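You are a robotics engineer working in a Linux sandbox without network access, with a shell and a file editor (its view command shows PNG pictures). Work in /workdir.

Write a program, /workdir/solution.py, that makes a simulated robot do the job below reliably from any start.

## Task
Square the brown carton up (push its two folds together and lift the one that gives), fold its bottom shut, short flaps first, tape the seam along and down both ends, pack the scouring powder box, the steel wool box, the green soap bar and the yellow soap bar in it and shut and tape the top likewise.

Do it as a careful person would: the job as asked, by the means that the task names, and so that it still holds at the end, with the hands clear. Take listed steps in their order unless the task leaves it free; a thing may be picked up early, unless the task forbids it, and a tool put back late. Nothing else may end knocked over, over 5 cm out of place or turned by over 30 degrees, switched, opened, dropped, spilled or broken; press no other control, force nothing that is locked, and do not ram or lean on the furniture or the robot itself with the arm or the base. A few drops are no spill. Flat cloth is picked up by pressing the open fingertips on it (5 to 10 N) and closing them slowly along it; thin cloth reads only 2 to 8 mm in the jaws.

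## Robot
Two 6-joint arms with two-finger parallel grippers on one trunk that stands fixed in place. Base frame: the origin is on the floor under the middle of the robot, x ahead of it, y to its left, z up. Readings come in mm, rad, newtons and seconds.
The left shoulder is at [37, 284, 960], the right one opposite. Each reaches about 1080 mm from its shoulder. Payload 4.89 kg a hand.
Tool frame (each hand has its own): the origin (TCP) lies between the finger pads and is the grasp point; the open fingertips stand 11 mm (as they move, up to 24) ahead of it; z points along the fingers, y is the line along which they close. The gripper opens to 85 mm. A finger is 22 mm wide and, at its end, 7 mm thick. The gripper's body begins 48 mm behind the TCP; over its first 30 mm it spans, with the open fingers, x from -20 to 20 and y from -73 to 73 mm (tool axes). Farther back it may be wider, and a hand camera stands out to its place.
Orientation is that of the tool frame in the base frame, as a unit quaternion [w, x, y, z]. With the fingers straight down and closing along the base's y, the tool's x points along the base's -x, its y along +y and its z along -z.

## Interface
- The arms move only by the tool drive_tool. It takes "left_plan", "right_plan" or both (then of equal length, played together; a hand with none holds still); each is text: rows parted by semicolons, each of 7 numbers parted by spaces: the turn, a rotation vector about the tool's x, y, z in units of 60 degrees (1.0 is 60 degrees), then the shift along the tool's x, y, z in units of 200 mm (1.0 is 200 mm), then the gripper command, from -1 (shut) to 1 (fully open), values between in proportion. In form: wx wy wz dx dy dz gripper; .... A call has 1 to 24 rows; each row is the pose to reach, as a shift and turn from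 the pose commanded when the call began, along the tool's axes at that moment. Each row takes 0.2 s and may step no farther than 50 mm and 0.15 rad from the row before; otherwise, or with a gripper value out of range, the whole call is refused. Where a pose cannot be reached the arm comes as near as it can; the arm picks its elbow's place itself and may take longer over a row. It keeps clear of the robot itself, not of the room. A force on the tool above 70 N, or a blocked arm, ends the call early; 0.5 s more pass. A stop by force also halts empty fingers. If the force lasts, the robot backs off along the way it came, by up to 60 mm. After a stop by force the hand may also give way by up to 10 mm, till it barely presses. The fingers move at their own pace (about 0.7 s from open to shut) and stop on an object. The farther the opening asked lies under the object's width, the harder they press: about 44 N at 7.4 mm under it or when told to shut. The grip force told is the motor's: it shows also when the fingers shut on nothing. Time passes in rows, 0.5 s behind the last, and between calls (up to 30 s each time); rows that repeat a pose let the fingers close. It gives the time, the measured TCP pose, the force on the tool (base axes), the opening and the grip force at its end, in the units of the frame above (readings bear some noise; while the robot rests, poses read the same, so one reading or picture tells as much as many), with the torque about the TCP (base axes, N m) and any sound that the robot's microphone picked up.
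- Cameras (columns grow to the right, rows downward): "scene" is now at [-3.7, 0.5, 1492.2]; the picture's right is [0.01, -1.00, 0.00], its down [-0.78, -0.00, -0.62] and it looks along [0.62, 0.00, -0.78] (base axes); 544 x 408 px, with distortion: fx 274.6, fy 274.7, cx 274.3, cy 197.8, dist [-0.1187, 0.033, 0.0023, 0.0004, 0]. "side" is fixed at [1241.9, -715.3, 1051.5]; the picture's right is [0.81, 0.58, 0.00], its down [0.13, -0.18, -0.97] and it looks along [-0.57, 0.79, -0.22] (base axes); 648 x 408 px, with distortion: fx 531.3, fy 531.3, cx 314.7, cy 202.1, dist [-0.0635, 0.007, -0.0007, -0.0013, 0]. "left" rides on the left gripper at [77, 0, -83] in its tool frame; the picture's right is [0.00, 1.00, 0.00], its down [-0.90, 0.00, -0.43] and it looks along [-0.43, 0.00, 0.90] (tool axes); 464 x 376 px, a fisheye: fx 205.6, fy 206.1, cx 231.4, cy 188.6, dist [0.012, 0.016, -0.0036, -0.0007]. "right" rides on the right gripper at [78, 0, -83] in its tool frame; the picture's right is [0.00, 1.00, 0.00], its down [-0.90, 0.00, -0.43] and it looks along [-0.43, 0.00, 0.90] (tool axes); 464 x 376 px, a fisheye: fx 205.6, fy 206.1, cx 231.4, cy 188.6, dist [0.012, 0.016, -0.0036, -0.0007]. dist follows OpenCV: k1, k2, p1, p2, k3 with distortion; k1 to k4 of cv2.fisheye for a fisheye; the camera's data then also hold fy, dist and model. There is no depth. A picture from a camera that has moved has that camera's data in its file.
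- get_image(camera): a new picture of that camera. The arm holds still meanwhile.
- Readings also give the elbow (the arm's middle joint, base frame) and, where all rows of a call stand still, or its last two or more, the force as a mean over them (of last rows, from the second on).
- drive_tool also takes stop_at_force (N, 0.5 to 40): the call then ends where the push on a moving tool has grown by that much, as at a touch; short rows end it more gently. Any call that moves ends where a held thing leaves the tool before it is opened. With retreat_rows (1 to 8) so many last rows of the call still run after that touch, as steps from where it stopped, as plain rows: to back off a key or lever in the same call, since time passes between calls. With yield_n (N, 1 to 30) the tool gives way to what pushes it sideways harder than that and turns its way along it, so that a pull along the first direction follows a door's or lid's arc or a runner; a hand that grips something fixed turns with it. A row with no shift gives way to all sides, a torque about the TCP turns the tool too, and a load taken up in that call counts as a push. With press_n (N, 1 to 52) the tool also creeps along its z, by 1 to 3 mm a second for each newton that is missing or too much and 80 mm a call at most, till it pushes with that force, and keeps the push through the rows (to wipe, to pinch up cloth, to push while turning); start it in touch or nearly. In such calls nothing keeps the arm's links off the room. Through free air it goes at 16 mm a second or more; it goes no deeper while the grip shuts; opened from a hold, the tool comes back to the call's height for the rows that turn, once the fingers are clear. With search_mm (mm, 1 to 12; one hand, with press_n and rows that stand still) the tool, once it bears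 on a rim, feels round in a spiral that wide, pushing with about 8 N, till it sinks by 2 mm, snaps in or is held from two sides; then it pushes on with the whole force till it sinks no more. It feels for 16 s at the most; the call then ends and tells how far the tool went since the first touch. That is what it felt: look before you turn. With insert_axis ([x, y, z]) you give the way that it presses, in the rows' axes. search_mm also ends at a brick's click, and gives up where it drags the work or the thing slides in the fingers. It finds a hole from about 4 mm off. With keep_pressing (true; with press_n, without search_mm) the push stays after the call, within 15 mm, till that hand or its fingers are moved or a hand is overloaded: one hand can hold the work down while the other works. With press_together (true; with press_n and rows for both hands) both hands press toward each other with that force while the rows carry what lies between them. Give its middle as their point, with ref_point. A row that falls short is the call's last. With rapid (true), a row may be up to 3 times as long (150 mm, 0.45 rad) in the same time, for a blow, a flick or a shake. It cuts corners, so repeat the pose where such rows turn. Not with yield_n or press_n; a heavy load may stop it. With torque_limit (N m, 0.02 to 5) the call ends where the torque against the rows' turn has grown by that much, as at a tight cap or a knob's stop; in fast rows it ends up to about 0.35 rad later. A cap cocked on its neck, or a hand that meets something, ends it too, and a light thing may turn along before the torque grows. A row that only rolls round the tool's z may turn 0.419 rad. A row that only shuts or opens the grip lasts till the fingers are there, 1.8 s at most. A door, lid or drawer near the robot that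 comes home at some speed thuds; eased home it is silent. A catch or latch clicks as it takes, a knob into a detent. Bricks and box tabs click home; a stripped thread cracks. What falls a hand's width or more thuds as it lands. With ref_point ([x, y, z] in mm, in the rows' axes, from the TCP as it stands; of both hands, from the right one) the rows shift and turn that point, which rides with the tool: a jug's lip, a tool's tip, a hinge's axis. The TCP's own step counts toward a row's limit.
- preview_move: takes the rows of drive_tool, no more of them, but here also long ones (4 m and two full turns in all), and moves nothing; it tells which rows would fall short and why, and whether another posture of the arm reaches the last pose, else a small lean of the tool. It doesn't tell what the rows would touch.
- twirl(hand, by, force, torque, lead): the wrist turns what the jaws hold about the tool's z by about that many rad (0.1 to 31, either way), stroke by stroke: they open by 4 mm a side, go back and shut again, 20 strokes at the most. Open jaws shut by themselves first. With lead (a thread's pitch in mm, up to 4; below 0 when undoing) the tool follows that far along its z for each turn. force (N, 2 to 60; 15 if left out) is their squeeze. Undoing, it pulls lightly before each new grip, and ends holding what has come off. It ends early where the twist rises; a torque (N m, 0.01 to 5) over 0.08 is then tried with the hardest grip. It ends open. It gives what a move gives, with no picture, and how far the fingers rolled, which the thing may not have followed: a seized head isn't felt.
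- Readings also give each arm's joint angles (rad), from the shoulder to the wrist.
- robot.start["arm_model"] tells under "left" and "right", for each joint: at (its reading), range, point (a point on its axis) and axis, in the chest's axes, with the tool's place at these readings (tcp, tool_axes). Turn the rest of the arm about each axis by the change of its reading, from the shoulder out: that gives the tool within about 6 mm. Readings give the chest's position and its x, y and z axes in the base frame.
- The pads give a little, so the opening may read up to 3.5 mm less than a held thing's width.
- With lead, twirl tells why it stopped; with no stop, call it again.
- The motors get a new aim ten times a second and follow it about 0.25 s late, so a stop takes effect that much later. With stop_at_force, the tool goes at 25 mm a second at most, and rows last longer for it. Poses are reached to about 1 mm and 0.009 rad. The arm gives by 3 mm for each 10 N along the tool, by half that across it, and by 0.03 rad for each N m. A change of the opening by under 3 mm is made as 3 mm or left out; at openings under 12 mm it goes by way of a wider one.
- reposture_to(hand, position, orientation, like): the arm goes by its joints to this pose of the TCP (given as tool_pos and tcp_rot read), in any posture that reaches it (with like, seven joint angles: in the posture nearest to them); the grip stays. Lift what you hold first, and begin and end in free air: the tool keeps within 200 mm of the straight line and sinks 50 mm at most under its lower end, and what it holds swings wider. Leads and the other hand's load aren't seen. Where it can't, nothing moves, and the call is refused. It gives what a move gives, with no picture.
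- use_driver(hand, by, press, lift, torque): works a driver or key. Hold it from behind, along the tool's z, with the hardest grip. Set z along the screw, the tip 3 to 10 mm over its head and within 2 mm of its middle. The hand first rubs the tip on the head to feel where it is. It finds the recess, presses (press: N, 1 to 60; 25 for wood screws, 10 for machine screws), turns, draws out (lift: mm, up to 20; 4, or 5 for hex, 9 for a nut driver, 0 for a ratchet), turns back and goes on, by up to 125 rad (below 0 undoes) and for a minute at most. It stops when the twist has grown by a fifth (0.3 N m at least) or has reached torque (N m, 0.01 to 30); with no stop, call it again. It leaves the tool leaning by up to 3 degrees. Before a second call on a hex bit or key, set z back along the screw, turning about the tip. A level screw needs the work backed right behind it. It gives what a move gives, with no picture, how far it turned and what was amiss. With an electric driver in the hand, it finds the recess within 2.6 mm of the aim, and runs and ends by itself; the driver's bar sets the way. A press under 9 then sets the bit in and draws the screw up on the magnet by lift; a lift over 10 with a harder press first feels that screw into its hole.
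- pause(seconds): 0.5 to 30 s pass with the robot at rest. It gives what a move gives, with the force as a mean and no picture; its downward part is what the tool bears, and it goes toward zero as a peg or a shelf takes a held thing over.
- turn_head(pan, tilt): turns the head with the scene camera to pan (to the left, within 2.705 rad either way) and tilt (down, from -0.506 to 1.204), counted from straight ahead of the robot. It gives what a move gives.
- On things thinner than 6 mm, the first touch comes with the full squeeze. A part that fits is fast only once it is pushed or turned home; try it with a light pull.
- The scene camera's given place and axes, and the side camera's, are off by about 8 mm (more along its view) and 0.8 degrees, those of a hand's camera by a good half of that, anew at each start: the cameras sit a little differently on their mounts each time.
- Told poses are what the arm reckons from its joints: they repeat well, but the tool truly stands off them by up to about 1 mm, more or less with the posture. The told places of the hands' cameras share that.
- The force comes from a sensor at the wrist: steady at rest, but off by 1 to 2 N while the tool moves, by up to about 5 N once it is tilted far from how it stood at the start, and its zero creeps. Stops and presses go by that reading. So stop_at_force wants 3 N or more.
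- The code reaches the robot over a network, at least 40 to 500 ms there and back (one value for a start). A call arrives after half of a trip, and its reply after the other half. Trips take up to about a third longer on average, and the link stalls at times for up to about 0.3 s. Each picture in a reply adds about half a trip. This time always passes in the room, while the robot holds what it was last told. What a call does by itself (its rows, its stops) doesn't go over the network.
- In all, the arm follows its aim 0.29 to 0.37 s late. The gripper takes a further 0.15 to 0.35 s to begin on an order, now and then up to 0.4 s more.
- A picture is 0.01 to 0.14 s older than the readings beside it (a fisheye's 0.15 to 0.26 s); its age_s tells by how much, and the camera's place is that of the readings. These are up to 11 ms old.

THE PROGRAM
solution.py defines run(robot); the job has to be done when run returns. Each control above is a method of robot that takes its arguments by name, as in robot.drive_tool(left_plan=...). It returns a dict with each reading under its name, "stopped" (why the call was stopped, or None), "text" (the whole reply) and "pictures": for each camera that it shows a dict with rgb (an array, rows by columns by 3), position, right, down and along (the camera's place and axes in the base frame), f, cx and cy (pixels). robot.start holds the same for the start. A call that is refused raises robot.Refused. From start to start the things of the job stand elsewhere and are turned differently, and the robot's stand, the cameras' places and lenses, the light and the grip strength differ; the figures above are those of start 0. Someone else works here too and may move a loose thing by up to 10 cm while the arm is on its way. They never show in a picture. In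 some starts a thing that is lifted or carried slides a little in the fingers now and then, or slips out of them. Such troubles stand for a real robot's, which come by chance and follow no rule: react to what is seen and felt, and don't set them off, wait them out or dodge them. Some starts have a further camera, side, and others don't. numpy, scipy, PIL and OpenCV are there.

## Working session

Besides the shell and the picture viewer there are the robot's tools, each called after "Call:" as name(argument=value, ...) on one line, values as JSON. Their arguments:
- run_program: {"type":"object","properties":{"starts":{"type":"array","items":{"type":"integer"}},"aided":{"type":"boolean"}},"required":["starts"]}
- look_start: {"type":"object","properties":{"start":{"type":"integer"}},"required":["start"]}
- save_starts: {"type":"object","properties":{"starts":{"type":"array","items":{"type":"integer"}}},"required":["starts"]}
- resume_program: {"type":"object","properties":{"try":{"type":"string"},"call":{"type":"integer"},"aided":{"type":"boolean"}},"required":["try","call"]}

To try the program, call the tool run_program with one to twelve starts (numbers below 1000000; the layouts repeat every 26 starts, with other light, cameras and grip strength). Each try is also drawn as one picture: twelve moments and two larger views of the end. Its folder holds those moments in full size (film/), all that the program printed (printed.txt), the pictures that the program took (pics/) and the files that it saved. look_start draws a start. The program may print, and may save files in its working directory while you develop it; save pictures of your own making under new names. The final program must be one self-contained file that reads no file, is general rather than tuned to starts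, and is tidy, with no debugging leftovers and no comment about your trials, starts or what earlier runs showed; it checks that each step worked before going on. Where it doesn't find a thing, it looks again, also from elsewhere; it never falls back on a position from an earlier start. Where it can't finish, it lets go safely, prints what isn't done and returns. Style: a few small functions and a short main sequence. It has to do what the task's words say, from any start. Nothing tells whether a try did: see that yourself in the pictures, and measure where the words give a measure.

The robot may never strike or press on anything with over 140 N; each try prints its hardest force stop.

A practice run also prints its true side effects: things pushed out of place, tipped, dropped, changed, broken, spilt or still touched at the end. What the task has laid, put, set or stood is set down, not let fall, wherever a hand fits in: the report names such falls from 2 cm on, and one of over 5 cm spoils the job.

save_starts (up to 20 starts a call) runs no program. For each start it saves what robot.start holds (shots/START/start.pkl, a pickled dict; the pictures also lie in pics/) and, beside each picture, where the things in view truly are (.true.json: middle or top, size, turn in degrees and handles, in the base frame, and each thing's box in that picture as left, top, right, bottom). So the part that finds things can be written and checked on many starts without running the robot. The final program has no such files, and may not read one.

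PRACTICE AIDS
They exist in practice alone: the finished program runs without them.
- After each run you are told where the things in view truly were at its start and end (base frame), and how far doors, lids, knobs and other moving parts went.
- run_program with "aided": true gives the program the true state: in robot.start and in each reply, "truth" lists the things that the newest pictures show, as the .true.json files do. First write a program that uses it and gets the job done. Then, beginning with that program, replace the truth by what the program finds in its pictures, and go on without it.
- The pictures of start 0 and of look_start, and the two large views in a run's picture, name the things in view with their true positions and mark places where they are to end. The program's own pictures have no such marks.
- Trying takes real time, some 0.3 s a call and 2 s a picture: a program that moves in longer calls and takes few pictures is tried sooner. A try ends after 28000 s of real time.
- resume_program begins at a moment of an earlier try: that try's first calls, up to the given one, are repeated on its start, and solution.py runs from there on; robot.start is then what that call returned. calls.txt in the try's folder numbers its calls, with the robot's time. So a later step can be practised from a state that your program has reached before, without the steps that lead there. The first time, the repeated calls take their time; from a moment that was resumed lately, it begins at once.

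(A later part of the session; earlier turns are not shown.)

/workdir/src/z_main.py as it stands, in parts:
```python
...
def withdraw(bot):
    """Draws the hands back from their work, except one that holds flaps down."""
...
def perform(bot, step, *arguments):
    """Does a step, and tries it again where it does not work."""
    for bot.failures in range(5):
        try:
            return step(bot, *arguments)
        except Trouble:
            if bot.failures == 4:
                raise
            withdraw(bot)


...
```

Call:
resume_program(try="064_start71", call=145)

```text
start 71: the program ran to its end; ended at 687 s after 140 calls; force stops 0; side effects: tape gun is still touched; picture: runs/072_start71/film.png
truly, at the start (base frame, mm): brown carton middle [803.0, -157.0, 734.0], turned -67.0 degrees; scouring powder box middle [902.0, 192.0, 755.0], turned -91.0 degrees; brown carton inside top [762.0, -174.0, 811.0], turned -67.0 degrees; steel wool box middle [902.0, 92.0, 754.0], turned -87.0 degrees; green soap bar middle [778.0, 191.0, 751.0], turned -88.0 degrees; yellow soap bar middle [778.0, 91.0, 751.0], turned -93.0 degrees; blue tray middle [840.0, 141.0, 739.0], turned -90.0 degrees; brown carton front bottom flap middle [721.0, -191.0, 734.0], turned to 0.0 degrees (shut 90.0, open 0.0); brown carton left bottom flap middle [711.0, -157.0, 740.0], turned to 0.0 degrees (shut 90.0, open 0.0); brown carton back bottom flap middle [779.0, -329.0, 743.0], turned to 0.0 degrees (shut 90.0, open 0.0); brown carton right bottom flap middle [796.0, -360.0, 737.0], turned to -0.0 degrees (shut 90.0, open 0.0); brown carton left wall middle [790.0, -124.0, 740.0], turned to 2.0 degrees (shut 90.0, open 0.0); brown carton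 back wall middle [861.0, -295.0, 743.0], turned to 178.0 degrees (shut 90.0, open 0.0)
truly, at the end (base frame, mm): brown carton middle [785.0, -47.0, 859.0], turned 161.0 degrees; scouring powder box middle [902.0, 192.0, 755.0], turned -91.0 degrees; brown carton inside top [760.0, -119.0, 903.0], turned 161.0 degrees; steel wool box middle [902.0, 93.0, 754.0], turned -87.0 degrees; green soap bar middle [778.0, 192.0, 751.0], turned -88.0 degrees; yellow soap bar middle [779.0, 92.0, 751.0], turned -93.0 degrees; red tape gun middle [558.0, -56.0, 1022.0], turned -20.0 degrees; brown carton right bottom flap middle [691.0, -95.0, 905.0], turned to 90.0 degrees (shut 90.0, open 0.0); brown carton front bottom flap middle [773.0, -83.0, 909.0], turned to 90.3 degrees (shut 90.0, open 0.0); brown carton back bottom flap middle [748.0, -156.0, 909.0], turned to 90.2 degrees (shut 90.0, open 0.0); brown carton right wall middle [654.0, -83.0, 859.0], turned to 90.1 degrees (shut 90.0, open 0.0); brown carton left bottom flap middle [830.0, -144.0, 905.0], turned to 90.0 degrees (shut 90.0, open 0.0); brown carton back wall middle [736.0, -192.0, 859.0], turned to 89.9 degrees (shut 90.0, open 0.0); brown carton left wall middle [866.0, -156.0, 859.0], turned to 90.1 degrees (shut 90.0, open 0.0); brown carton right top flap middle [654.0, -83.0, 774.0], turned to -0.0 degrees (shut 90.0, open 0.0); brown carton front top flap middle [785.0, -48.0, 770.0], turned to 1.4 degrees (shut 90.0, open 0.0)
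truly, parts that move: brown carton front bottom flap turns from 90 (shut) to 0 (open) degrees: 0 at the start, 0 to 90.3 on the way, 90.3 at the end; brown carton left bottom flap turns from 90 (shut) to 0 (open) degrees: 0 at the start, 0 to 92.4 on the way, 90 at the end; brown carton back bottom flap turns from 90 (shut) to 0 (open) degrees: 0 at the start, 0 to 90.3 on the way, 90.2 at the end; brown carton right bottom flap turns from 90 (shut) to 0 (open) degrees: -0 at the start, -2 to 97.7 on the way, 90 at the end; brown carton left wall turns from 90 (shut) to 0 (open) degrees: 2 at the start, 2 to 135 on the way, 90.1 at the end; brown carton back wall turns from 90 (shut) to 0 (open) degrees: 178 at the start, 45 to 178 on the way, 89.9 at the end; brown carton left top flap turns from 90 (shut) to 0 (open) degrees: 0 at the start, 0 to 0 on the way, 0 at the end; brown carton front top flap turns from 90 (shut) to 0 (open) degrees: 0 at the start, -0.7 to 2.4 on the way, 1.4 at the end
   RETRY 145 slip
DRAW
```

```bash
cd /workdir && grep -n -A32 "^DRAW" runs/072_start71/log.txt | cut -c1-200; grep -B3 "^DRAW" runs/072_start71/log.txt | cut -c1-200
```

```text
22:DRAW
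23-#161 t=435 | l- [ 699 -101  928] F[ 6.1 -0.9 22.8] w77.7g9 | r6 [ 942 -328  878] F[ 1.3 -0.7  1.1] w34.8  
24-#162 t=437 | l- [ 700 -102  932] F[ 3.8 -0.7  9.5] w75.3 | r1 [ 942 -327  859] F[ 1.2 -0.3  1.2] w34.8 touch 
25-#163 t=439 | l1 [ 699 -102  928] F[ 4.7 -2.4 16.2] w76.8g6  
26-#164 t=440 | l- [ 699 -102  928] F[ 4.5 -2.5 16.2] w76.8g6 | r1 [ 942 -328  859] F[1.3 0.  8.9] w35.1  
27-#165 t=442 | l- [ 699 -102  928] F[ 5.  -2.3 16.4] w76.8g6 | r9 [ 873 -335  853] F[ 1.2 -0.2 -0.4] w34.8  
28-#166 t=443 | l- [ 699 -102  928] F[ 4.6 -2.7 16.1] w76.8g6 | r1 [ 872 -335  874] F[ 0.8 -1.2  1.1] w34.8  
29-#167 t=445 | l- [ 699 -102  928] F[ 4.7 -2.7 16. ] w76.8g5 | r5 [ 854 -313 1011] F[ 0.6 -0.5 -0.2] w85.2  
30-#168 look right
31-#169 t=446 | l- [ 700 -101  928] F[ 4.5 -3.2 16.1] w76.8g6 | r3 [ 857 -384 1070] F[0.6 0.4 0. ] w85.2  
32-#170 look right
33-#171 t=448 | l- [ 700 -102  928] F[ 3.9 -3.  16.2] w76.8g6 | r4 [ 838 -244 1070] F[-0.1 -0.9  0.1] w85.2  
34-#172 look right
35-   find_fallen_gun 2.37 [ 862. -385.  758.] [125.  -1. 180.] [None, None, None]
36-#173 t=456 | l- [ 700 -102  928] F[ 3.3 -1.6 16.2] w76.8g6 | r4 [ 790 -334  966] F[-0.2  0.2  0.5] w85.2  
37-#174 look right
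38-#175 t=458 | l- [ 700 -102  928] F[ 3.5 -2.3 15.9] w76.8g6 | r3 [ 792 -406 1025] F[0.1 0.8 0.1] w85.2  
39-#176 look right
40-#177 t=460 | l- [ 700 -101  928] F[ 3.7 -2.3 16.4] w76.8g6 | r4 [ 817 -289 1034] F[-0.2 -0.4  0.1] w85.2  
41-#178 look right
42-   find_fallen_gun 2.32 [ 860. -382.  758.] [125.  -1. 180.] [None, None, None]
43-#179 t=469 | l- [ 700 -101  928] F[ 2.9 -0.9 16.2] w76.8g6 | r9 [ 874 -415  839] F[0.2 0.8 0.6] w85.2  
44-#180 t=472 | l- [ 700 -101  928] F[ 3.3 -1.4 16.4] w76.8g6 | r2 [ 873 -415  789] F[0.1 0.5 0.5] w85.2  
45-#181 t=474 | l- [ 700 -101  928] F[ 3.3 -1.7 16.1] w76.8g6 | r3 [ 874 -416  790] F[1.  0.5 2.5] w57.9g31  
46-#182 t=476 | l- [ 700 -101  928] F[ 3.3 -1.4 16. ] w76.8g6 | r6 [ 874 -416  839] F[ 0.7  0.4 -4.3] w57.3g30  
47-   laying_place (858 -519 -78.7) [ 62.  97.  41. 113. 167.]
48-#183 t=489 | l- [ 700 -101  928] F[ 2.5 -1.2 15.9] w76.8g6 | r23 [ 850 -490  861] F[ 2.1 -0.7 -2.9] w57.3g30  
49-#184 t=492 | l- [ 699 -102  932] F[ 0.2 -0.3  8.3] w75.6 | r2 [ 850 -490  820] F[ 2.6 -1.2  0.2] w57.3g29 touch 
50-#185 t=493 | l1 [ 700 -101  927] F[ 0.2 -0.6 16.4] w77.1g6  
51-#186 t=494 | l- [ 700 -101  927] F[ 0.7 -0.5 16.6] w77.1g7 | r3 [ 850 -490  820] F[ 2.  -0.5  0.4] w82.5  
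52-#187 t=496 | l- [ 700 -101  927] F[ 1.4 -0.3 16.6] w77.1g6 | r2 [ 794 -489  840] F[ 2.1 -1.   1.1] w82.5  
53-#188 t=502 | l- [ 700 -101  927] F[ 0.7 -1.1 16.6] w77.1g6 | r15 [ 866 -573  996] F[ 0.7 -0.1  0.3] w85.2  
54-#189 look right
#159 t=427 | l- [ 699 -101  928] F[ 5.7 -2.  22.5] w77.7g9 | r4 [ 895 -276 1074] F[-0.2 -0.6  0.2] w84.9  
#160 look right
   find_fallen_gun 2.86 [ 977. -360.  780.] [108. -21. -90.] [None, None, None]
DRAW
```

```bash
cd /workdir && python3 - <<'E'
s=open('src/z_main.py').read()
s=s.replace("""        except Trouble:
            if bot.failures == 4:
                raise
            withdraw(bot)
""","""        except Trouble as trouble:
            if bot.failures == 4:
                raise
            print(f'Trying again, since {trouble}.')
            withdraw(bot)
""")
open('src/z_main.py','w').write(s)
E
cat src/*.py > solution.py && python3 - <<'E'
import ast,re,collections
s=open('/workdir/solution.py').read(); t=ast.parse(s)
defs=[]
for n in t.body:
    if isinstance(n,(ast.FunctionDef,ast.ClassDef)):
        defs.append(n.name)
        if isinstance(n,ast.ClassDef): defs+=[m.name for m in n.body if isinstance(m,ast.FunctionDef) and not m.name.startswith('__')]
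    elif isinstance(n,ast.Assign):
        defs+=[x.id for tg in n.targets for x in ast.walk(tg) if isinstance(x,ast.Name)]
    elif isinstance(n,(ast.Import,ast.ImportFrom)): defs+=[(a.asname or a.name) for a in n.names]
use=collections.Counter([x.id for x in ast.walk(t) if isinstance(x,ast.Name) and isinstance(x.ctx,ast.Load)]+[x.attr for x in ast.walk(t) if isinstance(x,ast.Attribute)])
print('unused',[d for d in defs if not use[d]]); print('dups',[d for d,c in collections.Counter(defs).items() if c>1])
for f in ast.walk(t):
    if isinstance(f,ast.FunctionDef):
        st={x.id for x in ast.walk(f) if isinstance(x,ast.Name) and isinstance(x.ctx,ast.Store)}|{a.arg for a in f.args.args}
        ld={x.id for x in ast.walk(f) if isinstance(x,ast.Name) and isinstance(x.ctx,ast.Load)}
        if st-ld-{'_','self'}: print(f.name,st-ld-{'_','self'})
print(sorted([(f.end_lineno-f.lineno+1,f.name) for f in ast.walk(t) if isinstance(f,ast.FunctionDef)])[-8:])
E
cp -r src tmp/src_ctx11; python3 -c "import solution"; wc solution.py
```

```text
unused ['run']
dups []
[(21, 'carry_plan'), (22, 'fold_flaps'), (22, 'spot'), (23, 'drive'), (23, 'move'), (25, 'route'), (26, 'tape_seam'), (38, 'fit')]
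 1774 10861 82226 solution.py
```

Call:
run_program(starts=[120,127,129,113,114,122,123,124,105,107,126,128])

```text
start 120: the program ran to its end; ended at 1094 s after 431 calls; force stops 0; side effects: none; picture: runs/073_start120/film.png
truly, at the start (base frame, mm): brown carton middle [688.0, -138.0, 734.0], turned -36.0 degrees; scouring powder box middle [535.0, 158.0, 755.0], turned -34.0 degrees; brown carton inside top [662.0, -174.0, 811.0], turned -36.0 degrees; steel wool box middle [619.0, 104.0, 754.0], turned -30.0 degrees; green soap bar middle [468.0, 53.0, 751.0], turned -31.0 degrees; yellow soap bar middle [552.0, -1.0, 751.0], turned -36.0 degrees; brown carton left bottom flap middle [610.0, -186.0, 741.0], turned to 0.0 degrees (shut 90.0, open 0.0); brown carton front bottom flap middle [636.0, -209.0, 734.0], turned to 0.0 degrees (shut 90.0, open 0.0); brown carton left wall middle [660.0, -117.0, 741.0], turned to 2.0 degrees (shut 90.0, open 0.0); blue tray middle [543.0, 79.0, 739.0], turned -33.0 degrees; brown carton back bottom flap middle [757.0, -298.0, 743.0], turned to 0.0 degrees (shut 90.0, open 0.0); checked towel middle [816.0, 331.0, 758.0], its own corners [[770.0, 419.0, 733.0], [817.0, 317.0, 733.0], [870.0, 235.0, 733.0], [848.0, 414.0, 733.0]], 23% lying open; brown carton back wall middle [809.0, -226.0, 743.0], turned to 178.0 degrees (shut 90.0, open 0.0); brown carton left top flap middle [710.0, -48.0, 741.0], turned to 0.0 degrees (shut 90.0, open 0.0); brown carton front top flap middle [741.0, -66.0, 734.0], turned to 0.0 degrees (shut 90.0, open 0.0)
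truly, at the end (base frame, mm): brown carton middle [678.0, -227.0, 785.0], turned 155.0 degrees; scouring powder box middle [751.0, -176.0, 758.0], turned -115.0 degrees; brown carton inside top [711.0, -158.0, 740.0], turned 155.0 degrees; steel wool box middle [658.0, -132.0, 758.0], turned 64.0 degrees; green soap bar middle [757.0, -181.0, 792.0], turned -116.0 degrees; yellow soap bar middle [662.0, -133.0, 790.0], turned 64.0 degrees; brown carton front top flap middle [695.0, -193.0, 835.0], turned to 90.2 degrees (shut 90.0, open 0.0); brown carton right top flap middle [644.0, -126.0, 832.0], turned to 89.9 degrees (shut 90.0, open 0.0); blue tray middle [543.0, 79.0, 739.0], turned -33.0 degrees
truly, parts that move: brown carton left bottom flap turns from 90 (shut) to 0 (open) degrees: 0 at the start, 0 to 96.5 on the way, 89.7 at the end; brown carton front bottom flap turns from 90 (shut) to 0 (open) degrees: 0 at the start, 0 to 90.3 on the way, 90 at the end; brown carton left wall turns from 90 (shut) to 0 (open) degrees: 2 at the start, 2 to 135 on the way, 89.7 at the end; brown carton back bottom flap turns from 90 (shut) to 0 (open) degrees: 0 at the start, -0.3 to 90.5 on the way, 90 at the end; brown carton back wall turns from 90 (shut) to 0 (open) degrees: 178 at the start, 45 to 178 on the way, 90.3 at the end; brown carton left top flap turns from 90 (shut) to 0 (open) degrees: 0 at the start, 0 to 92 on the way, 89.9 at the end; brown carton front top flap turns from 90 (shut) to 0 (open) degrees: 0 at the start, 0 to 90.3 on the way, 90.2 at the end; brown carton back top flap turns from 90 (shut) to 0 (open) degrees: 0 at the start, -1 to 90.4 on the way, 90.3 at the end
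The carton is packed and taped shut.

start 127: the program ran to its end; ended at 1322 s after 463 calls; force stops 0; side effects: none; picture: runs/073_start127/film.png
truly, at the start (base frame, mm): scouring powder box middle [341.0, 90.0, 771.0], turned 6.0 degrees; brown carton inside top [679.0, -70.0, 827.0], turned 14.0 degrees; steel wool box middle [440.0, 103.0, 770.0], turned 10.0 degrees; green soap bar middle [356.0, -33.0, 767.0], turned 9.0 degrees; yellow soap bar middle [455.0, -20.0, 767.0], turned 4.0 degrees; brown carton left bottom flap middle [655.0, -118.0, 757.0], turned to 0.0 degrees (shut 90.0, open 0.0); brown carton front bottom flap middle [690.0, -113.0, 750.0], turned to 0.0 degrees (shut 90.0, open 0.0); brown carton left top flap middle [614.0, 47.0, 757.0], turned to 0.0 degrees (shut 90.0, open 0.0); brown carton left wall middle [635.0, -35.0, 757.0], turned to 2.0 degrees (shut 90.0, open 0.0); brown carton front top flap middle [647.0, 59.0, 750.0], turned to 0.0 degrees (shut 90.0, open 0.0); brown carton back bottom flap middle [836.0, -77.0, 759.0], turned to 0.0 degrees (shut 90.0, open 0.0); blue tray middle [398.0, 35.0, 755.0], turned 7.0 degrees; brown carton right bottom flap middle [869.0, -65.0, 753.0], turned to -0.0 degrees (shut 90.0, open 0.0); brown carton back wall middle [814.0, 9.0, 759.0], turned to 178.0 degrees (shut 90.0, open 0.0); checked towel middle [430.0, 417.0, 774.0], its own corners [[337.0, 451.0, 749.0], [440.0, 408.0, 749.0], [535.0, 382.0, 749.0], [398.0, 500.0, 749.0]], 23% lying open; brown carton back top flap middle [793.0, 95.0, 759.0], turned to 0.0 degrees (shut 90.0, open 0.0)
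truly, at the end (base frame, mm): brown carton middle [733.0, 42.0, 801.0], turned -17.0 degrees; scouring powder box middle [750.0, -44.0, 775.0], turned -107.0 degrees; brown carton inside top [711.0, -32.0, 756.0], turned -17.0 degrees; steel wool box middle [660.0, -15.0, 773.0], turned -107.0 degrees; green soap bar middle [754.0, -45.0, 809.0], turned 72.0 degrees; yellow soap bar middle [664.0, -17.0, 806.0], turned -107.0 degrees; checked towel middle [430.0, 417.0, 774.0], its own corners [[337.0, 451.0, 749.0], [440.0, 408.0, 749.0], [535.0, 382.0, 749.0], [398.0, 500.0, 749.0]], 23% lying open
truly, parts that move: brown carton left bottom flap turns from 90 (shut) to 0 (open) degrees: 0 at the start, 0 to 93.6 on the way, 89.7 at the end; brown carton front bottom flap turns from 90 (shut) to 0 (open) degrees: 0 at the start, -0.6 to 90.5 on the way, 90 at the end; brown carton left top flap turns from 90 (shut) to 0 (open) degrees: 0 at the start, 0 to 100.2 on the way, 89.9 at the end; brown carton left wall turns from 90 (shut) to 0 (open) degrees: 2 at the start, 2 to 135 on the way, 89 at the end; brown carton front top flap turns from 90 (shut) to 0 (open) degrees: 0 at the start, -1 to 90.4 on the way, 90.3 at the end; brown carton back bottom flap turns from 90 (shut) to 0 (open) degrees: 0 at the start, 0 to 90.3 on the way, 90 at the end; brown carton right bottom flap turns from 90 (shut) to 0 (open) degrees: -0 at the start, -0 to 97.9 on the way, 89.7 at the end; brown carton back wall turns from 90 (shut) to 0 (open) degrees: 178 at the start, 45 to 178 on the way, 91 at the end
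The carton is packed and taped shut.

start 129: the program ran to its end; ended at 1058 s after 447 calls; force stops 0; side effects: none; picture: runs/073_start129/film.png
truly, at the start (base frame, mm): scouring powder box middle [924.0, 146.0, 764.0], turned -84.0 degrees; brown carton inside top [804.0, -180.0, 820.0], turned -83.0 degrees; steel wool box middle [935.0, 46.0, 763.0], turned -80.0 degrees; green soap bar middle [800.0, 131.0, 760.0], turned -81.0 degrees; yellow soap bar middle [812.0, 32.0, 760.0], turned -86.0 degrees; brown carton back bottom flap middle [777.0, -334.0, 752.0], turned to 0.0 degrees (shut 90.0, open 0.0); brown carton right bottom flap middle [785.0, -369.0, 746.0], turned to -0.0 degrees (shut 90.0, open 0.0); brown carton front bottom flap middle [760.0, -185.0, 743.0], turned to 0.0 degrees (shut 90.0, open 0.0); brown carton left bottom flap middle [760.0, -150.0, 750.0], turned to 0.0 degrees (shut 90.0, open 0.0); brown carton back wall middle [866.0, -324.0, 752.0], turned to 178.0 degrees (shut 90.0, open 0.0); brown carton right wall middle [870.0, -359.0, 746.0], turned to 2.0 degrees (shut 90.0, open 0.0); brown carton left wall middle [844.0, -140.0, 750.0], turned to 2.0 degrees (shut 90.0, open 0.0); blue tray middle [868.0, 89.0, 748.0], turned -83.0 degrees
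truly, at the end (base frame, mm): brown carton middle [757.0, -211.0, 794.0], turned 161.0 degrees; scouring powder box middle [826.0, -156.0, 767.0], turned -111.0 degrees; brown carton inside top [783.0, -138.0, 749.0], turned 161.0 degrees; steel wool box middle [731.0, -121.0, 766.0], turned 70.0 degrees; green soap bar middle [826.0, -154.0, 801.0], turned -110.0 degrees; yellow soap bar middle [736.0, -122.0, 799.0], turned 70.0 degrees
truly, parts that move: brown carton back bottom flap turns from 90 (shut) to 0 (open) degrees: 0 at the start, -0.1 to 90.3 on the way, 90 at the end; brown carton right bottom flap turns from 90 (shut) to 0 (open) degrees: -0 at the start, -0 to 92.3 on the way, 89.7 at the end; brown carton front bottom flap turns from 90 (shut) to 0 (open) degrees: 0 at the start, 0 to 90.3 on the way, 90 at the end; brown carton left bottom flap turns from 90 (shut) to 0 (open) degrees: 0 at the start, -0.1 to 97 on the way, 89.7 at the end; brown carton back wall turns from 90 (shut) to 0 (open) degrees: 178 at the start, 45 to 178 on the way, 90.3 at the end; brown carton right wall turns from 90 (shut) to 0 (open) degrees: 2 at the start, 2 to 135 on the way, 89.7 at the end; brown carton left wall turns from 90 (shut) to 0 (open) degrees: 2 at the start, 2 to 135 on the way, 89.7 at the end; brown carton left top flap turns from 90 (shut) to 0 (open) degrees: 0 at the start, 0 to 92 on the way, 90 at the end
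Trying again, since a hand met something where it should move freely.
The carton is packed and taped shut.

start 113: the program ran to its end; ended at 712 s after 236 calls; force stops 0; side effects: none; picture: runs/073_start113/film.png
truly, at the start (base frame, mm): brown carton middle [837.0, -180.0, 751.0], turned -119.0 degrees; scouring powder box middle [899.0, 143.0, 772.0], turned -88.0 degrees; brown carton inside top [798.0, -158.0, 827.0], turned -119.0 degrees; steel wool box middle [905.0, 43.0, 771.0], turned -84.0 degrees; green soap bar middle [776.0, 136.0, 768.0], turned -85.0 degrees; yellow soap bar middle [781.0, 36.0, 768.0], turned -90.0 degrees; brown carton right bottom flap middle [672.0, -300.0, 753.0], turned to -0.0 degrees (shut 90.0, open 0.0); brown carton back bottom flap middle [686.0, -267.0, 760.0], turned to 0.0 degrees (shut 90.0, open 0.0); brown carton back wall middle [764.0, -311.0, 760.0], turned to 178.0 degrees (shut 90.0, open 0.0); brown carton back top flap middle [841.0, -354.0, 760.0], turned to 0.0 degrees (shut 90.0, open 0.0); brown carton front bottom flap middle [759.0, -136.0, 751.0], turned to 0.0 degrees (shut 90.0, open 0.0); red tape gun middle [881.0, -524.0, 778.0], turned 15.0 degrees; brown carton left bottom flap middle [780.0, -108.0, 757.0], turned to 0.0 degrees (shut 90.0, open 0.0); brown carton left wall middle [854.0, -149.0, 757.0], turned to 2.0 degrees (shut 90.0, open 0.0); brown carton front top flap middle [914.0, -223.0, 751.0], turned to 0.0 degrees (shut 90.0, open 0.0); brown carton left top flap middle [928.0, -190.0, 757.0], turned to 0.0 degrees (shut 90.0, open 0.0)
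truly, at the end (base frame, mm): brown carton middle [758.0, -78.0, 875.0], turned 166.0 degrees; scouring powder box middle [899.0, 143.0, 772.0], turned -88.0 degrees; brown carton inside top [740.0, -153.0, 920.0], turned 166.0 degrees; steel wool box middle [905.0, 43.0, 771.0], turned -84.0 degrees; green soap bar middle [776.0, 136.0, 768.0], turned -85.0 degrees; yellow soap bar middle [781.0, 36.0, 768.0], turned -90.0 degrees; brown carton back bottom flap middle [728.0, -198.0, 949.0], turned to 52.1 degrees (shut 90.0, open 0.0); brown carton back wall middle [721.0, -227.0, 875.0], turned to 90.7 degrees (shut 90.0, open 0.0); brown carton right bottom flap middle [668.0, -135.0, 924.0], turned to 87.5 degrees (shut 90.0, open 0.0); brown carton right wall middle [631.0, -126.0, 875.0], turned to 89.3 degrees (shut 90.0, open 0.0); brown carton back top flap middle [721.0, -226.0, 786.0], turned to 1.2 degrees (shut 90.0, open 0.0); brown carton front bottom flap middle [751.0, -107.0, 950.0], turned to 51.9 degrees (shut 90.0, open 0.0); brown carton right top flap middle [631.0, -126.0, 790.0], turned to 0.0 degrees (shut 90.0, open 0.0)
truly, parts that move: brown carton right bottom flap turns from 90 (shut) to 0 (open) degrees: -0 at the start, -0 to 97.8 on the way, 87.5 at the end; brown carton back bottom flap turns from 90 (shut) to 0 (open) degrees: 0 at the start, 0 to 90.3 on the way, 52.1 at the end; brown carton back wall turns from 90 (shut) to 0 (open) degrees: 178 at the start, 45 to 178 on the way, 90.7 at the end; brown carton back top flap turns from 90 (shut) to 0 (open) degrees: 0 at the start, -0.1 to 3.2 on the way, 1.2 at the end; brown carton front bottom flap turns from 90 (shut) to 0 (open) degrees: 0 at the start, 0 to 90.5 on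 the way, 51.9 at the end; brown carton left bottom flap turns from 90 (shut) to 0 (open) degrees: 0 at the start, 0 to 92.9 on the way, 87.5 at the end; brown carton left wall turns from 90 (shut) to 0 (open) degrees: 2 at the start, 2 to 135 on the way, 89.3 at the end; brown carton front top flap turns from 90 (shut) to 0 (open) degrees: 0 at the start, -1.3 to 1.9 on the way, 1.4 at the end
Trying again, since the gun slipped out of the hand.
Trying again, since the gun slipped out of the hand.
Trying again, since the gun is not to be seen.
Trying again, since the gun is not to be seen.
Stopped, since the gun is not to be seen. Not done: tape the bottom; put the tape gun down; turn the carton upright; pack the scouring powder box; pack the steel wool box; pack the green soap bar; pack the yellow soap bar; bring the tape gun in reach again; fold the top flaps; shut the top; tape the top; put the tape gun down again; slide the tape gun back; clear the hands

start 114: the program ran to its end; ended at 1267 s after 564 calls; force stops 0; side effects: none; picture: runs/073_start114/film.png
truly, at the start (base frame, mm): brown carton middle [706.0, -158.0, 752.0], turned -83.0 degrees; scouring powder box middle [884.0, 152.0, 773.0], turned -92.0 degrees; brown carton inside top [662.0, -164.0, 828.0], turned -83.0 degrees; steel wool box middle [882.0, 52.0, 772.0], turned -88.0 degrees; green soap bar middle [760.0, 154.0, 769.0], turned -89.0 degrees; yellow soap bar middle [758.0, 54.0, 769.0], turned -94.0 degrees; blue tray middle [821.0, 103.0, 756.0], turned -91.0 degrees; brown carton front bottom flap middle [618.0, -169.0, 752.0], turned to 0.0 degrees (shut 90.0, open 0.0); brown carton back bottom flap middle [636.0, -318.0, 761.0], turned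 to 0.0 degrees (shut 90.0, open 0.0); brown carton left bottom flap middle [618.0, -134.0, 758.0], turned to 0.0 degrees (shut 90.0, open 0.0); brown carton right bottom flap middle [644.0, -352.0, 754.0], turned to -0.0 degrees (shut 90.0, open 0.0); brown carton left wall middle [702.0, -123.0, 758.0], turned to 2.0 degrees (shut 90.0, open 0.0); brown carton back wall middle [724.0, -307.0, 761.0], turned to 178.0 degrees (shut 90.0, open 0.0); brown carton left top flap middle [786.0, -113.0, 758.0], turned to 0.0 degrees (shut 90.0, open 0.0); brown carton right wall middle [729.0, -342.0, 754.0], turned to 2.0 degrees (shut 90.0, open 0.0); brown carton front top flap middle [794.0, -147.0, 752.0], turned to 0.0 degrees (shut 90.0, open 0.0)
truly, at the end (base frame, mm): brown carton middle [685.0, -228.0, 802.0], turned 154.0 degrees; scouring powder box middle [759.0, -180.0, 776.0], turned -116.0 degrees; brown carton inside top [718.0, -159.0, 758.0], turned 154.0 degrees; steel wool box middle [666.0, -136.0, 775.0], turned 64.0 degrees; green soap bar middle [762.0, -184.0, 810.0], turned -116.0 degrees; yellow soap bar middle [669.0, -137.0, 808.0], turned 64.0 degrees; brown carton front top flap middle [701.0, -193.0, 853.0], turned to 90.2 degrees (shut 90.0, open 0.0); brown carton right top flap middle [651.0, -126.0, 849.0], turned to 90.0 degrees (shut 90.0, open 0.0); brown carton right wall middle [617.0, -110.0, 802.0], turned to 89.5 degrees (shut 90.0, open 0.0)
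truly, parts that move: brown carton front bottom flap turns from 90 (shut) to 0 (open) degrees: 0 at the start, 0 to 90.3 on the way, 90 at the end; brown carton back bottom flap turns from 90 (shut) to 0 (open) degrees: 0 at the start, -0.4 to 90.4 on the way, 90 at the end; brown carton left bottom flap turns from 90 (shut) to 0 (open) degrees: 0 at the start, 0 to 98.1 on the way, 89.7 at the end; brown carton right bottom flap turns from 90 (shut) to 0 (open) degrees: -0 at the start, -0 to 93 on the way, 89.7 at the end; brown carton left wall turns from 90 (shut) to 0 (open) degrees: 2 at the start, 2 to 135 on the way, 89.4 at the end; brown carton back wall turns from 90 (shut) to 0 (open) degrees: 178 at the start, 45 to 178 on the way, 90.5 at the end; brown carton left top flap turns from 90 (shut) to 0 (open) degrees: 0 at the start, 0 to 91.8 on the way, 90 at the end; brown carton right wall turns from 90 (shut) to 0 (open) degrees: 2 at the start, 2 to 135 on the way, 89.5 at the end
Trying again, since the gun slipped out of the hand.
Trying again, since the gun is no longer where it was.
Trying again, since the tape gun is not to be seen in the hand.
Trying again, since the gun is no longer where it was.
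Trying again, since the gun is no longer where it was.
The carton is packed and taped shut.

start 122: the program ran to its end; ended at 1062 s after 423 calls; force stops 0; side effects: none; picture: runs/073_start122/film.png
truly, at the start (base frame, mm): brown carton middle [850.0, -166.0, 737.0], turned -116.0 degrees; scouring powder box middle [931.0, 171.0, 759.0], turned -86.0 degrees; brown carton inside top [810.0, -146.0, 814.0], turned -116.0 degrees; steel wool box middle [940.0, 71.0, 758.0], turned -82.0 degrees; green soap bar middle [808.0, 160.0, 755.0], turned -83.0 degrees; yellow soap bar middle [816.0, 61.0, 755.0], turned -88.0 degrees; brown carton right bottom flap middle [692.0, -294.0, 740.0], turned to -0.0 degrees (shut 90.0, open 0.0); brown carton back bottom flap middle [704.0, -261.0, 747.0], turned to 0.0 degrees (shut 90.0, open 0.0); brown carton back wall middle [784.0, -300.0, 747.0], turned to 178.0 degrees (shut 90.0, open 0.0); brown carton back top flap middle [863.0, -339.0, 747.0], turned to 0.0 degrees (shut 90.0, open 0.0); red tape gun middle [884.0, -501.0, 765.0], turned 9.0 degrees; brown carton front bottom flap middle [770.0, -126.0, 737.0], turned to 0.0 degrees (shut 90.0, open 0.0); blue tray middle [874.0, 116.0, 742.0], turned -85.0 degrees; brown carton left bottom flap middle [789.0, -97.0, 744.0], turned to 0.0 degrees (shut 90.0, open 0.0); brown carton left wall middle [866.0, -134.0, 744.0], turned to 2.0 degrees (shut 90.0, open 0.0); brown carton front top flap middle [930.0, -205.0, 737.0], turned to 0.0 degrees (shut 90.0, open 0.0)
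truly, at the end (base frame, mm): brown carton middle [779.0, -69.0, 788.0], turned -25.0 degrees; scouring powder box middle [786.0, -159.0, 762.0], turned -115.0 degrees; brown carton inside top [746.0, -138.0, 743.0], turned -25.0 degrees; steel wool box middle [691.0, -114.0, 761.0], turned 71.0 degrees; green soap bar middle [784.0, -156.0, 796.0], turned -115.0 degrees; yellow soap bar middle [696.0, -116.0, 794.0], turned 65.0 degrees; brown carton back top flap middle [731.0, -174.0, 839.0], turned to 90.1 degrees (shut 90.0, open 0.0); brown carton back wall middle [714.0, -208.0, 788.0], turned to 90.6 degrees (shut 90.0, open 0.0)
truly, parts that move: brown carton right bottom flap turns from 90 (shut) to 0 (open) degrees: -0 at the start, -0 to 97.4 on the way, 89.7 at the end; brown carton back bottom flap turns from 90 (shut) to 0 (open) degrees: 0 at the start, 0 to 90.3 on the way, 90 at the end; brown carton back wall turns from 90 (shut) to 0 (open) degrees: 178 at the start, 45 to 178 on the way, 90.6 at the end; brown carton back top flap turns from 90 (shut) to 0 (open) degrees: 0 at the start, 0 to 90.3 on the way, 90.1 at the end; brown carton front bottom flap turns from 90 (shut) to 0 (open) degrees: 0 at the start, 0 to 90.4 on the way, 90 at the end; brown carton left bottom flap turns from 90 (shut) to 0 (open) degrees: 0 at the start, 0 to 92.6 on the way, 89.7 at the end; brown carton left wall turns from 90 (shut) to 0 (open) degrees: 2 at the start, 2 to 135 on the way, 89.4 at the end; brown carton front top flap turns from 90 (shut) to 0 (open) degrees: 0 at the start, -1.2 to 90.3 on the way, 90.1 at the end
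The carton is packed and taped shut.

start 123: the program ran to its end; ended at 1061 s after 412 calls; force stops 0; side effects: none; picture: runs/073_start123/film.png
truly, at the start (base frame, mm): brown carton middle [803.0, -157.0, 747.0], turned -67.0 degrees; scouring powder box middle [902.0, 192.0, 768.0], turned -91.0 degrees; brown carton inside top [762.0, -174.0, 823.0], turned -67.0 degrees; steel wool box middle [902.0, 92.0, 767.0], turned -87.0 degrees; green soap bar middle [778.0, 191.0, 764.0], turned -88.0 degrees; yellow soap bar middle [778.0, 91.0, 764.0], turned -93.0 degrees; brown carton back bottom flap middle [779.0, -329.0, 756.0], turned to 0.0 degrees (shut 90.0, open 0.0); brown carton right bottom flap middle [796.0, -360.0, 749.0], turned to -0.0 degrees (shut 90.0, open 0.0); brown carton front bottom flap middle [721.0, -191.0, 747.0], turned to 0.0 degrees (shut 90.0, open 0.0); brown carton back wall middle [861.0, -295.0, 756.0], turned to 178.0 degrees (shut 90.0, open 0.0); brown carton left bottom flap middle [711.0, -157.0, 753.0], turned to 0.0 degrees (shut 90.0, open 0.0); brown carton left wall middle [790.0, -124.0, 753.0], turned to 2.0 degrees (shut 90.0, open 0.0); red tape gun middle [910.0, -487.0, 774.0], turned 0.0 degrees; brown carton back top flap middle [943.0, -261.0, 756.0], turned to 0.0 degrees (shut 90.0, open 0.0); brown carton front top flap middle [885.0, -123.0, 747.0], turned to 0.0 degrees (shut 90.0, open 0.0); blue tray middle [840.0, 141.0, 751.0], turned -90.0 degrees
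truly, at the end (base frame, mm): brown carton middle [746.0, -184.0, 797.0], turned 159.0 degrees; scouring powder box middle [815.0, -130.0, 771.0], turned -112.0 degrees; brown carton inside top [774.0, -112.0, 753.0], turned 159.0 degrees; steel wool box middle [721.0, -93.0, 770.0], turned 68.0 degrees; green soap bar middle [821.0, -134.0, 805.0], turned -113.0 degrees; yellow soap bar middle [723.0, -92.0, 803.0], turned 69.0 degrees
truly, parts that move: brown carton back bottom flap turns from 90 (shut) to 0 (open) degrees: 0 at the start, -0.1 to 90.4 on the way, 90 at the end; brown carton right bottom flap turns from 90 (shut) to 0 (open) degrees: -0 at the start, -0 to 92.6 on the way, 89.7 at the end; brown carton front bottom flap turns from 90 (shut) to 0 (open) degrees: 0 at the start, 0 to 90.3 on the way, 90 at the end; brown carton back wall turns from 90 (shut) to 0 (open) degrees: 178 at the start, 45 to 178 on the way, 90.7 at the end; brown carton left bottom flap turns from 90 (shut) to 0 (open) degrees: 0 at the start, 0 to 97.9 on the way, 89.7 at the end; brown carton left wall turns from 90 (shut) to 0 (open) degrees: 2 at the start, 2 to 135 on the way, 89.3 at the end; brown carton back top flap turns from 90 (shut) to 0 (open) degrees: 0 at the start, -1 to 90.4 on the way, 90.3 at the end; brown carton front top flap turns from 90 (shut) to 0 (open) degrees: 0 at the start, 0 to 90.3 on the way, 90.2 at the end
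The carton is packed and taped shut.

start 124: the program ran to its end; ended at 1046 s after 421 calls; force stops 0; side effects: none; picture: runs/073_start124/film.png
truly, at the start (base frame, mm): brown carton middle [826.0, -190.0, 733.0], turned -65.0 degrees; scouring powder box middle [940.0, 149.0, 754.0], turned -94.0 degrees; brown carton inside top [785.0, -209.0, 809.0], turned -65.0 degrees; steel wool box middle [935.0, 49.0, 753.0], turned -90.0 degrees; green soap bar middle [816.0, 155.0, 750.0], turned -91.0 degrees; yellow soap bar middle [811.0, 55.0, 750.0], turned -96.0 degrees; brown carton back bottom flap middle [809.0, -363.0, 742.0], turned to 0.0 degrees (shut 90.0, open 0.0); brown carton front bottom flap middle [745.0, -228.0, 733.0], turned to 0.0 degrees (shut 90.0, open 0.0); brown carton left bottom flap middle [734.0, -194.0, 739.0], turned to 0.0 degrees (shut 90.0, open 0.0); brown carton back wall middle [890.0, -325.0, 742.0], turned to 178.0 degrees (shut 90.0, open 0.0); brown carton left wall middle [811.0, -158.0, 739.0], turned to 2.0 degrees (shut 90.0, open 0.0); blue tray middle [876.0, 102.0, 737.0], turned -93.0 degrees; red tape gun middle [929.0, -570.0, 760.0], turned 13.0 degrees; brown carton back top flap middle [970.0, -288.0, 742.0], turned to 0.0 degrees (shut 90.0, open 0.0); brown carton right top flap middle [981.0, -321.0, 735.0], turned to -0.0 degrees (shut 90.0, open 0.0); brown carton front top flap middle [906.0, -152.0, 733.0], turned to 0.0 degrees (shut 90.0, open 0.0)
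truly, at the end (base frame, mm): brown carton middle [753.0, -193.0, 783.0], turned 159.0 degrees; scouring powder box middle [824.0, -138.0, 757.0], turned -112.0 degrees; brown carton inside top [780.0, -121.0, 739.0], turned 159.0 degrees; steel wool box middle [727.0, -102.0, 756.0], turned 69.0 degrees; green soap bar middle [828.0, -140.0, 791.0], turned -111.0 degrees; yellow soap bar middle [731.0, -103.0, 789.0], turned 68.0 degrees
truly, parts that move: brown carton back bottom flap turns from 90 (shut) to 0 (open) degrees: 0 at the start, -0.1 to 90.3 on the way, 90 at the end; brown carton front bottom flap turns from 90 (shut) to 0 (open) degrees: 0 at the start, -0.1 to 90.3 on the way, 90 at the end; brown carton left bottom flap turns from 90 (shut) to 0 (open) degrees: 0 at the start, 0 to 97 on the way, 89.7 at the end; brown carton back wall turns from 90 (shut) to 0 (open) degrees: 178 at the start, 45 to 178 on the way, 90.7 at the end; brown carton left wall turns from 90 (shut) to 0 (open) degrees: 2 at the start, 2 to 135 on the way, 89.3 at the end; brown carton back top flap turns from 90 (shut) to 0 (open) degrees: 0 at the start, -1.1 to 90.4 on the way, 90.3 at the end; brown carton right top flap turns from 90 (shut) to 0 (open) degrees: -0 at the start, -0 to 97.9 on the way, 90 at the end; brown carton front top flap turns from 90 (shut) to 0 (open) degrees: 0 at the start, -0.4 to 90.3 on the way, 90.2 at the end
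The carton is packed and taped shut.

start 105: the program ran to its end; ended at 1133 s after 466 calls; force stops 0; side effects: none; picture: runs/073_start105/film.png
truly, at the start (base frame, mm): brown carton middle [791.0, -155.0, 739.0], turned -42.0 degrees; scouring powder box middle [678.0, 153.0, 760.0], turned -48.0 degrees; brown carton inside top [761.0, -188.0, 816.0], turned -42.0 degrees; steel wool box middle [746.0, 80.0, 759.0], turned -44.0 degrees; green soap bar middle [587.0, 68.0, 756.0], turned -45.0 degrees; yellow soap bar middle [656.0, -5.0, 756.0], turned -50.0 degrees; brown carton left bottom flap middle [708.0, -194.0, 745.0], turned to 0.0 degrees (shut 90.0, open 0.0); brown carton front bottom flap middle [731.0, -221.0, 739.0], turned to 0.0 degrees (shut 90.0, open 0.0); brown carton left wall middle [765.0, -131.0, 745.0], turned to 2.0 degrees (shut 90.0, open 0.0); blue tray middle [667.0, 74.0, 744.0], turned -47.0 degrees; brown carton back bottom flap middle [843.0, -321.0, 748.0], turned to 0.0 degrees (shut 90.0, open 0.0); brown carton right bottom flap middle [872.0, -342.0, 742.0], turned to -0.0 degrees (shut 90.0, open 0.0); brown carton back wall middle [902.0, -255.0, 748.0], turned to 178.0 degrees (shut 90.0, open 0.0); brown carton left top flap middle [822.0, -68.0, 745.0], turned to 0.0 degrees (shut 90.0, open 0.0); brown carton front top flap middle [850.0, -89.0, 739.0], turned to 0.0 degrees (shut 90.0, open 0.0); brown carton right wall middle [929.0, -279.0, 742.0], turned to 2.0 degrees (shut 90.0, open 0.0)
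truly, at the end (base frame, mm): brown carton middle [728.0, -244.0, 790.0], turned 154.0 degrees; scouring powder box middle [801.0, -198.0, 763.0], turned -117.0 degrees; brown carton inside top [762.0, -175.0, 745.0], turned 154.0 degrees; steel wool box middle [713.0, -152.0, 762.0], turned 63.0 degrees; green soap bar middle [805.0, -198.0, 797.0], turned -117.0 degrees; yellow soap bar middle [717.0, -153.0, 795.0], turned -117.0 degrees; brown carton front top flap middle [745.0, -210.0, 840.0], turned to 90.2 degrees (shut 90.0, open 0.0); brown carton right top flap middle [695.0, -142.0, 836.0], turned to 89.9 degrees (shut 90.0, open 0.0)
truly, parts that move: brown carton left bottom flap turns from 90 (shut) to 0 (open) degrees: 0 at the start, 0 to 96.2 on the way, 89.7 at the end; brown carton front bottom flap turns from 90 (shut) to 0 (open) degrees: 0 at the start, 0 to 90.3 on the way, 90 at the end; brown carton left wall turns from 90 (shut) to 0 (open) degrees: 2 at the start, 2 to 135 on the way, 89.6 at the end; brown carton back bottom flap turns from 90 (shut) to 0 (open) degrees: 0 at the start, 0 to 90.5 on the way, 90 at the end; brown carton right bottom flap turns from 90 (shut) to 0 (open) degrees: -0 at the start, -0.2 to 92.8 on the way, 89.7 at the end; brown carton back wall turns from 90 (shut) to 0 (open) degrees: 178 at the start, 45 to 178 on the way, 90.4 at the end; brown carton left top flap turns from 90 (shut) to 0 (open) degrees: 0 at the start, 0 to 92.1 on the way, 89.9 at the end; brown carton front top flap turns from 90 (shut) to 0 (open) degrees: 0 at the start, 0 to 90.3 on the way, 90.2 at the end
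The carton is packed and taped shut.

start 107: the program ran to its end; ended at 1097 s after 412 calls; force stops 0; side effects: none; picture: runs/073_start107/film.png
truly, at the start (base frame, mm): brown carton middle [832.0, -158.0, 747.0], turned -94.0 degrees; scouring powder box middle [941.0, 173.0, 768.0], turned -91.0 degrees; brown carton inside top [788.0, -155.0, 824.0], turned -94.0 degrees; steel wool box middle [941.0, 73.0, 767.0], turned -87.0 degrees; green soap bar middle [817.0, 172.0, 764.0], turned -88.0 degrees; yellow soap bar middle [817.0, 72.0, 764.0], turned -93.0 degrees; brown carton back bottom flap middle [733.0, -301.0, 756.0], turned to 0.0 degrees (shut 90.0, open 0.0); brown carton right bottom flap middle [735.0, -336.0, 750.0], turned to -0.0 degrees (shut 90.0, open 0.0); brown carton front bottom flap middle [744.0, -151.0, 747.0], turned to 0.0 degrees (shut 90.0, open 0.0); brown carton back wall middle [822.0, -307.0, 756.0], turned to 178.0 degrees (shut 90.0, open 0.0); brown carton left bottom flap middle [750.0, -117.0, 753.0], turned to 0.0 degrees (shut 90.0, open 0.0)
truly, at the end (base frame, mm): brown carton middle [777.0, -66.0, 798.0], turned -25.0 degrees; scouring powder box middle [785.0, -157.0, 771.0], turned -116.0 degrees; brown carton inside top [744.0, -135.0, 753.0], turned -25.0 degrees; steel wool box middle [692.0, -112.0, 770.0], turned 71.0 degrees; green soap bar middle [788.0, -157.0, 805.0], turned -115.0 degrees; yellow soap bar middle [692.0, -112.0, 803.0], turned 64.0 degrees; brown carton back top flap middle [729.0, -171.0, 848.0], turned to 90.2 degrees (shut 90.0, open 0.0); brown carton back wall middle [713.0, -206.0, 798.0], turned to 90.8 degrees (shut 90.0, open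 0.0)
truly, parts that move: brown carton back bottom flap turns from 90 (shut) to 0 (open) degrees: 0 at the start, 0 to 90.3 on the way, 90 at the end; brown carton right bottom flap turns from 90 (shut) to 0 (open) degrees: -0 at the start, -0 to 97.2 on the way, 89.7 at the end; brown carton front bottom flap turns from 90 (shut) to 0 (open) degrees: 0 at the start, 0 to 90.5 on the way, 90 at the end; brown carton back wall turns from 90 (shut) to 0 (open) degrees: 178 at the start, 45 to 178 on the way, 90.8 at the end; brown carton left bottom flap turns from 90 (shut) to 0 (open) degrees: 0 at the start, 0 to 93.6 on the way, 89.7 at the end; brown carton left wall turns from 90 (shut) to 0 (open) degrees: 2 at the start, 2 to 135 on the way, 89.2 at the end; brown carton left top flap turns from 90 (shut) to 0 (open) degrees: 0 at the start, 0 to 98.8 on the way, 89.9 at the end; brown carton front top flap turns from 90 (shut) to 0 (open) degrees: 0 at the start, -1.1 to 90.4 on the way, 90.3 at the end
The carton is packed and taped shut.

start 126: the program ran to its end; ended at 889 s after 364 calls; force stops 0; side effects: powder box was dropped, not set down; green soap was dropped, not set down; scouring powder box was let fall 20 cm into its place; green soap bar was let fall 6 cm into its place; picture: runs/073_start126/film.png
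truly, at the start (base frame, mm): brown carton middle [747.0, -137.0, 739.0], turned -28.0 degrees; scouring powder box middle [583.0, 168.0, 760.0], turned -49.0 degrees; brown carton inside top [726.0, -176.0, 815.0], turned -28.0 degrees; steel wool box middle [651.0, 94.0, 759.0], turned -45.0 degrees; green soap bar middle [491.0, 85.0, 756.0], turned -46.0 degrees; yellow soap bar middle [559.0, 11.0, 756.0], turned -51.0 degrees; blue tray middle [571.0, 89.0, 743.0], turned -48.0 degrees; brown carton left bottom flap middle [676.0, -195.0, 745.0], turned to 0.0 degrees (shut 90.0, open 0.0); brown carton front bottom flap middle [705.0, -215.0, 739.0], turned to 0.0 degrees (shut 90.0, open 0.0); brown carton left wall middle [716.0, -120.0, 745.0], turned to 2.0 degrees (shut 90.0, open 0.0); brown carton back bottom flap middle [837.0, -286.0, 748.0], turned to 0.0 degrees (shut 90.0, open 0.0); brown carton left top flap middle [756.0, -45.0, 745.0], turned to 0.0 degrees (shut 90.0, open 0.0); checked towel middle [855.0, 305.0, 762.0], its own corners [[819.0, 397.0, 738.0], [854.0, 291.0, 738.0], [898.0, 203.0, 738.0], [896.0, 384.0, 738.0]], 23% lying open
truly, at the end (base frame, mm): brown carton middle [758.0, -87.0, 789.0], turned -31.0 degrees; scouring powder box middle [757.0, -175.0, 763.0], turned -126.0 degrees; brown carton inside top [719.0, -152.0, 745.0], turned -31.0 degrees; steel wool box middle [670.0, -124.0, 762.0], turned 58.0 degrees; green soap bar middle [545.0, 84.0, 756.0], turned -58.0 degrees; yellow soap bar middle [558.0, 10.0, 756.0], turned -51.0 degrees; brown carton back top flap middle [682.0, -219.0, 878.0], turned to 1.1 degrees (shut 90.0, open 0.0); brown carton back wall middle [682.0, -220.0, 789.0], turned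 to 91.3 degrees (shut 90.0, open 0.0); brown carton left top flap middle [624.0, -96.0, 874.0], turned to 0.0 degrees (shut 90.0, open 0.0); blue tray middle [571.0, 89.0, 743.0], turned -48.0 degrees
truly, parts that move: brown carton left bottom flap turns from 90 (shut) to 0 (open) degrees: 0 at the start, 0 to 98.2 on the way, 89.7 at the end; brown carton front bottom flap turns from 90 (shut) to 0 (open) degrees: 0 at the start, 0 to 90.3 on the way, 89.9 at the end; brown carton left wall turns from 90 (shut) to 0 (open) degrees: 2 at the start, 2 to 135 on the way, 88.7 at the end; brown carton back bottom flap turns from 90 (shut) to 0 (open) degrees: 0 at the start, -0.2 to 90.4 on the way, 89.9 at the end; brown carton left top flap turns from 90 (shut) to 0 (open) degrees: 0 at the start, 0 to 0 on the way, 0 at the end; brown carton back wall turns from 90 (shut) to 0 (open) degrees: 178 at the start, 45 to 178 on the way, 91.3 at the end; brown carton back top flap turns from 90 (shut) to 0 (open) degrees: 0 at the start, -1.2 to 1.5 on the way, 1.1 at the end; brown carton right top flap turns from 90 (shut) to 0 (open) degrees: -0 at the start, -0 to 1.2 on the way, 1.1 at the end
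Trying again, since the scouring powder box slipped out of the hand.
Trying again, since the green soap bar slipped out of the hand.
Trying again, since a hand met something where it should move freely.
Trying again, since a hand met something where it should move freely.
Trying again, since a hand met something where it should move freely.
Stopped, since a hand met something where it should move freely. Not done: pack the green soap bar; pack the yellow soap bar; bring the tape gun in reach again; fold the top flaps; shut the top; tape the top; put the tape gun down again; slide the tape gun back; clear the hands

start 128: the program ran to its end; ended at 1191 s after 432 calls; force stops 0; side effects: none; picture: runs/073_start128/film.png
truly, at the start (base frame, mm): brown carton middle [781.0, -89.0, 751.0], turned -54.0 degrees; scouring powder box middle [589.0, 147.0, 773.0], turned -38.0 degrees; brown carton inside top [745.0, -115.0, 828.0], turned -54.0 degrees; steel wool box middle [669.0, 87.0, 772.0], turned -34.0 degrees; green soap bar middle [514.0, 48.0, 769.0], turned -35.0 degrees; yellow soap bar middle [594.0, -12.0, 769.0], turned -40.0 degrees; blue tray middle [591.0, 68.0, 756.0], turned -37.0 degrees; brown carton back bottom flap middle [797.0, -262.0, 761.0], turned to 0.0 degrees (shut 90.0, open 0.0); brown carton front bottom flap middle [710.0, -141.0, 751.0], turned to 0.0 degrees (shut 90.0, open 0.0); brown carton left bottom flap middle [692.0, -110.0, 758.0], turned to 0.0 degrees (shut 90.0, open 0.0); checked towel middle [861.0, 322.0, 775.0], its own corners [[816.0, 410.0, 751.0], [861.0, 309.0, 750.0], [914.0, 225.0, 751.0], [893.0, 405.0, 751.0]], 23% lying open; brown carton right bottom flap middle [821.0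, -288.0, 754.0], turned to -0.0 degrees (shut 90.0, open 0.0); brown carton left wall middle [761.0, -60.0, 758.0], turned to 2.0 degrees (shut 90.0, open 0.0); brown carton left top flap middle [830.0, -11.0, 758.0], turned to 0.0 degrees (shut 90.0, open 0.0); brown carton back wall middle [869.0, -210.0, 761.0], turned to 178.0 degrees (shut 90.0, open 0.0); brown carton front top flap middle [853.0, -37.0, 751.0], turned to 0.0 degrees (shut 90.0, open 0.0)
truly, at the end (base frame, mm): brown carton middle [711.0, -225.0, 802.0], turned 155.0 degrees; scouring powder box middle [783.0, -171.0, 776.0], turned -114.0 degrees; brown carton inside top [743.0, -155.0, 757.0], turned 155.0 degrees; steel wool box middle [695.0, -129.0, 775.0], turned 65.0 degrees; green soap bar middle [792.0, -174.0, 810.0], turned -115.0 degrees; yellow soap bar middle [697.0, -130.0, 808.0], turned 65.0 degrees; brown carton front top flap middle [727.0, -190.0, 853.0], turned to 90.1 degrees (shut 90.0, open 0.0); brown carton right top flap middle [677.0, -124.0, 849.0], turned to 90.0 degrees (shut 90.0, open 0.0)
truly, parts that move: brown carton back bottom flap turns from 90 (shut) to 0 (open) degrees: 0 at the start, -0.2 to 90.4 on the way, 90 at the end; brown carton front bottom flap turns from 90 (shut) to 0 (open) degrees: 0 at the start, 0 to 90.3 on the way, 90 at the end; brown carton left bottom flap turns from 90 (shut) to 0 (open) degrees: 0 at the start, 0 to 98.1 on the way, 89.7 at the end; brown carton right bottom flap turns from 90 (shut) to 0 (open) degrees: -0 at the start, -0 to 92.1 on the way, 89.7 at the end; brown carton left wall turns from 90 (shut) to 0 (open) degrees: 2 at the start, 2 to 135 on the way, 90.1 at the end; brown carton left top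 flap turns from 90 (shut) to 0 (open) degrees: 0 at the start, 0 to 92.2 on the way, 89.9 at the end; brown carton back wall turns from 90 (shut) to 0 (open) degrees: 178 at the start, 45 to 178 on the way, 89.9 at the end; brown carton front top flap turns from 90 (shut) to 0 (open) degrees: 0 at the start, -0.4 to 90.3 on the way, 90.1 at the end
The carton is packed and taped shut.
```

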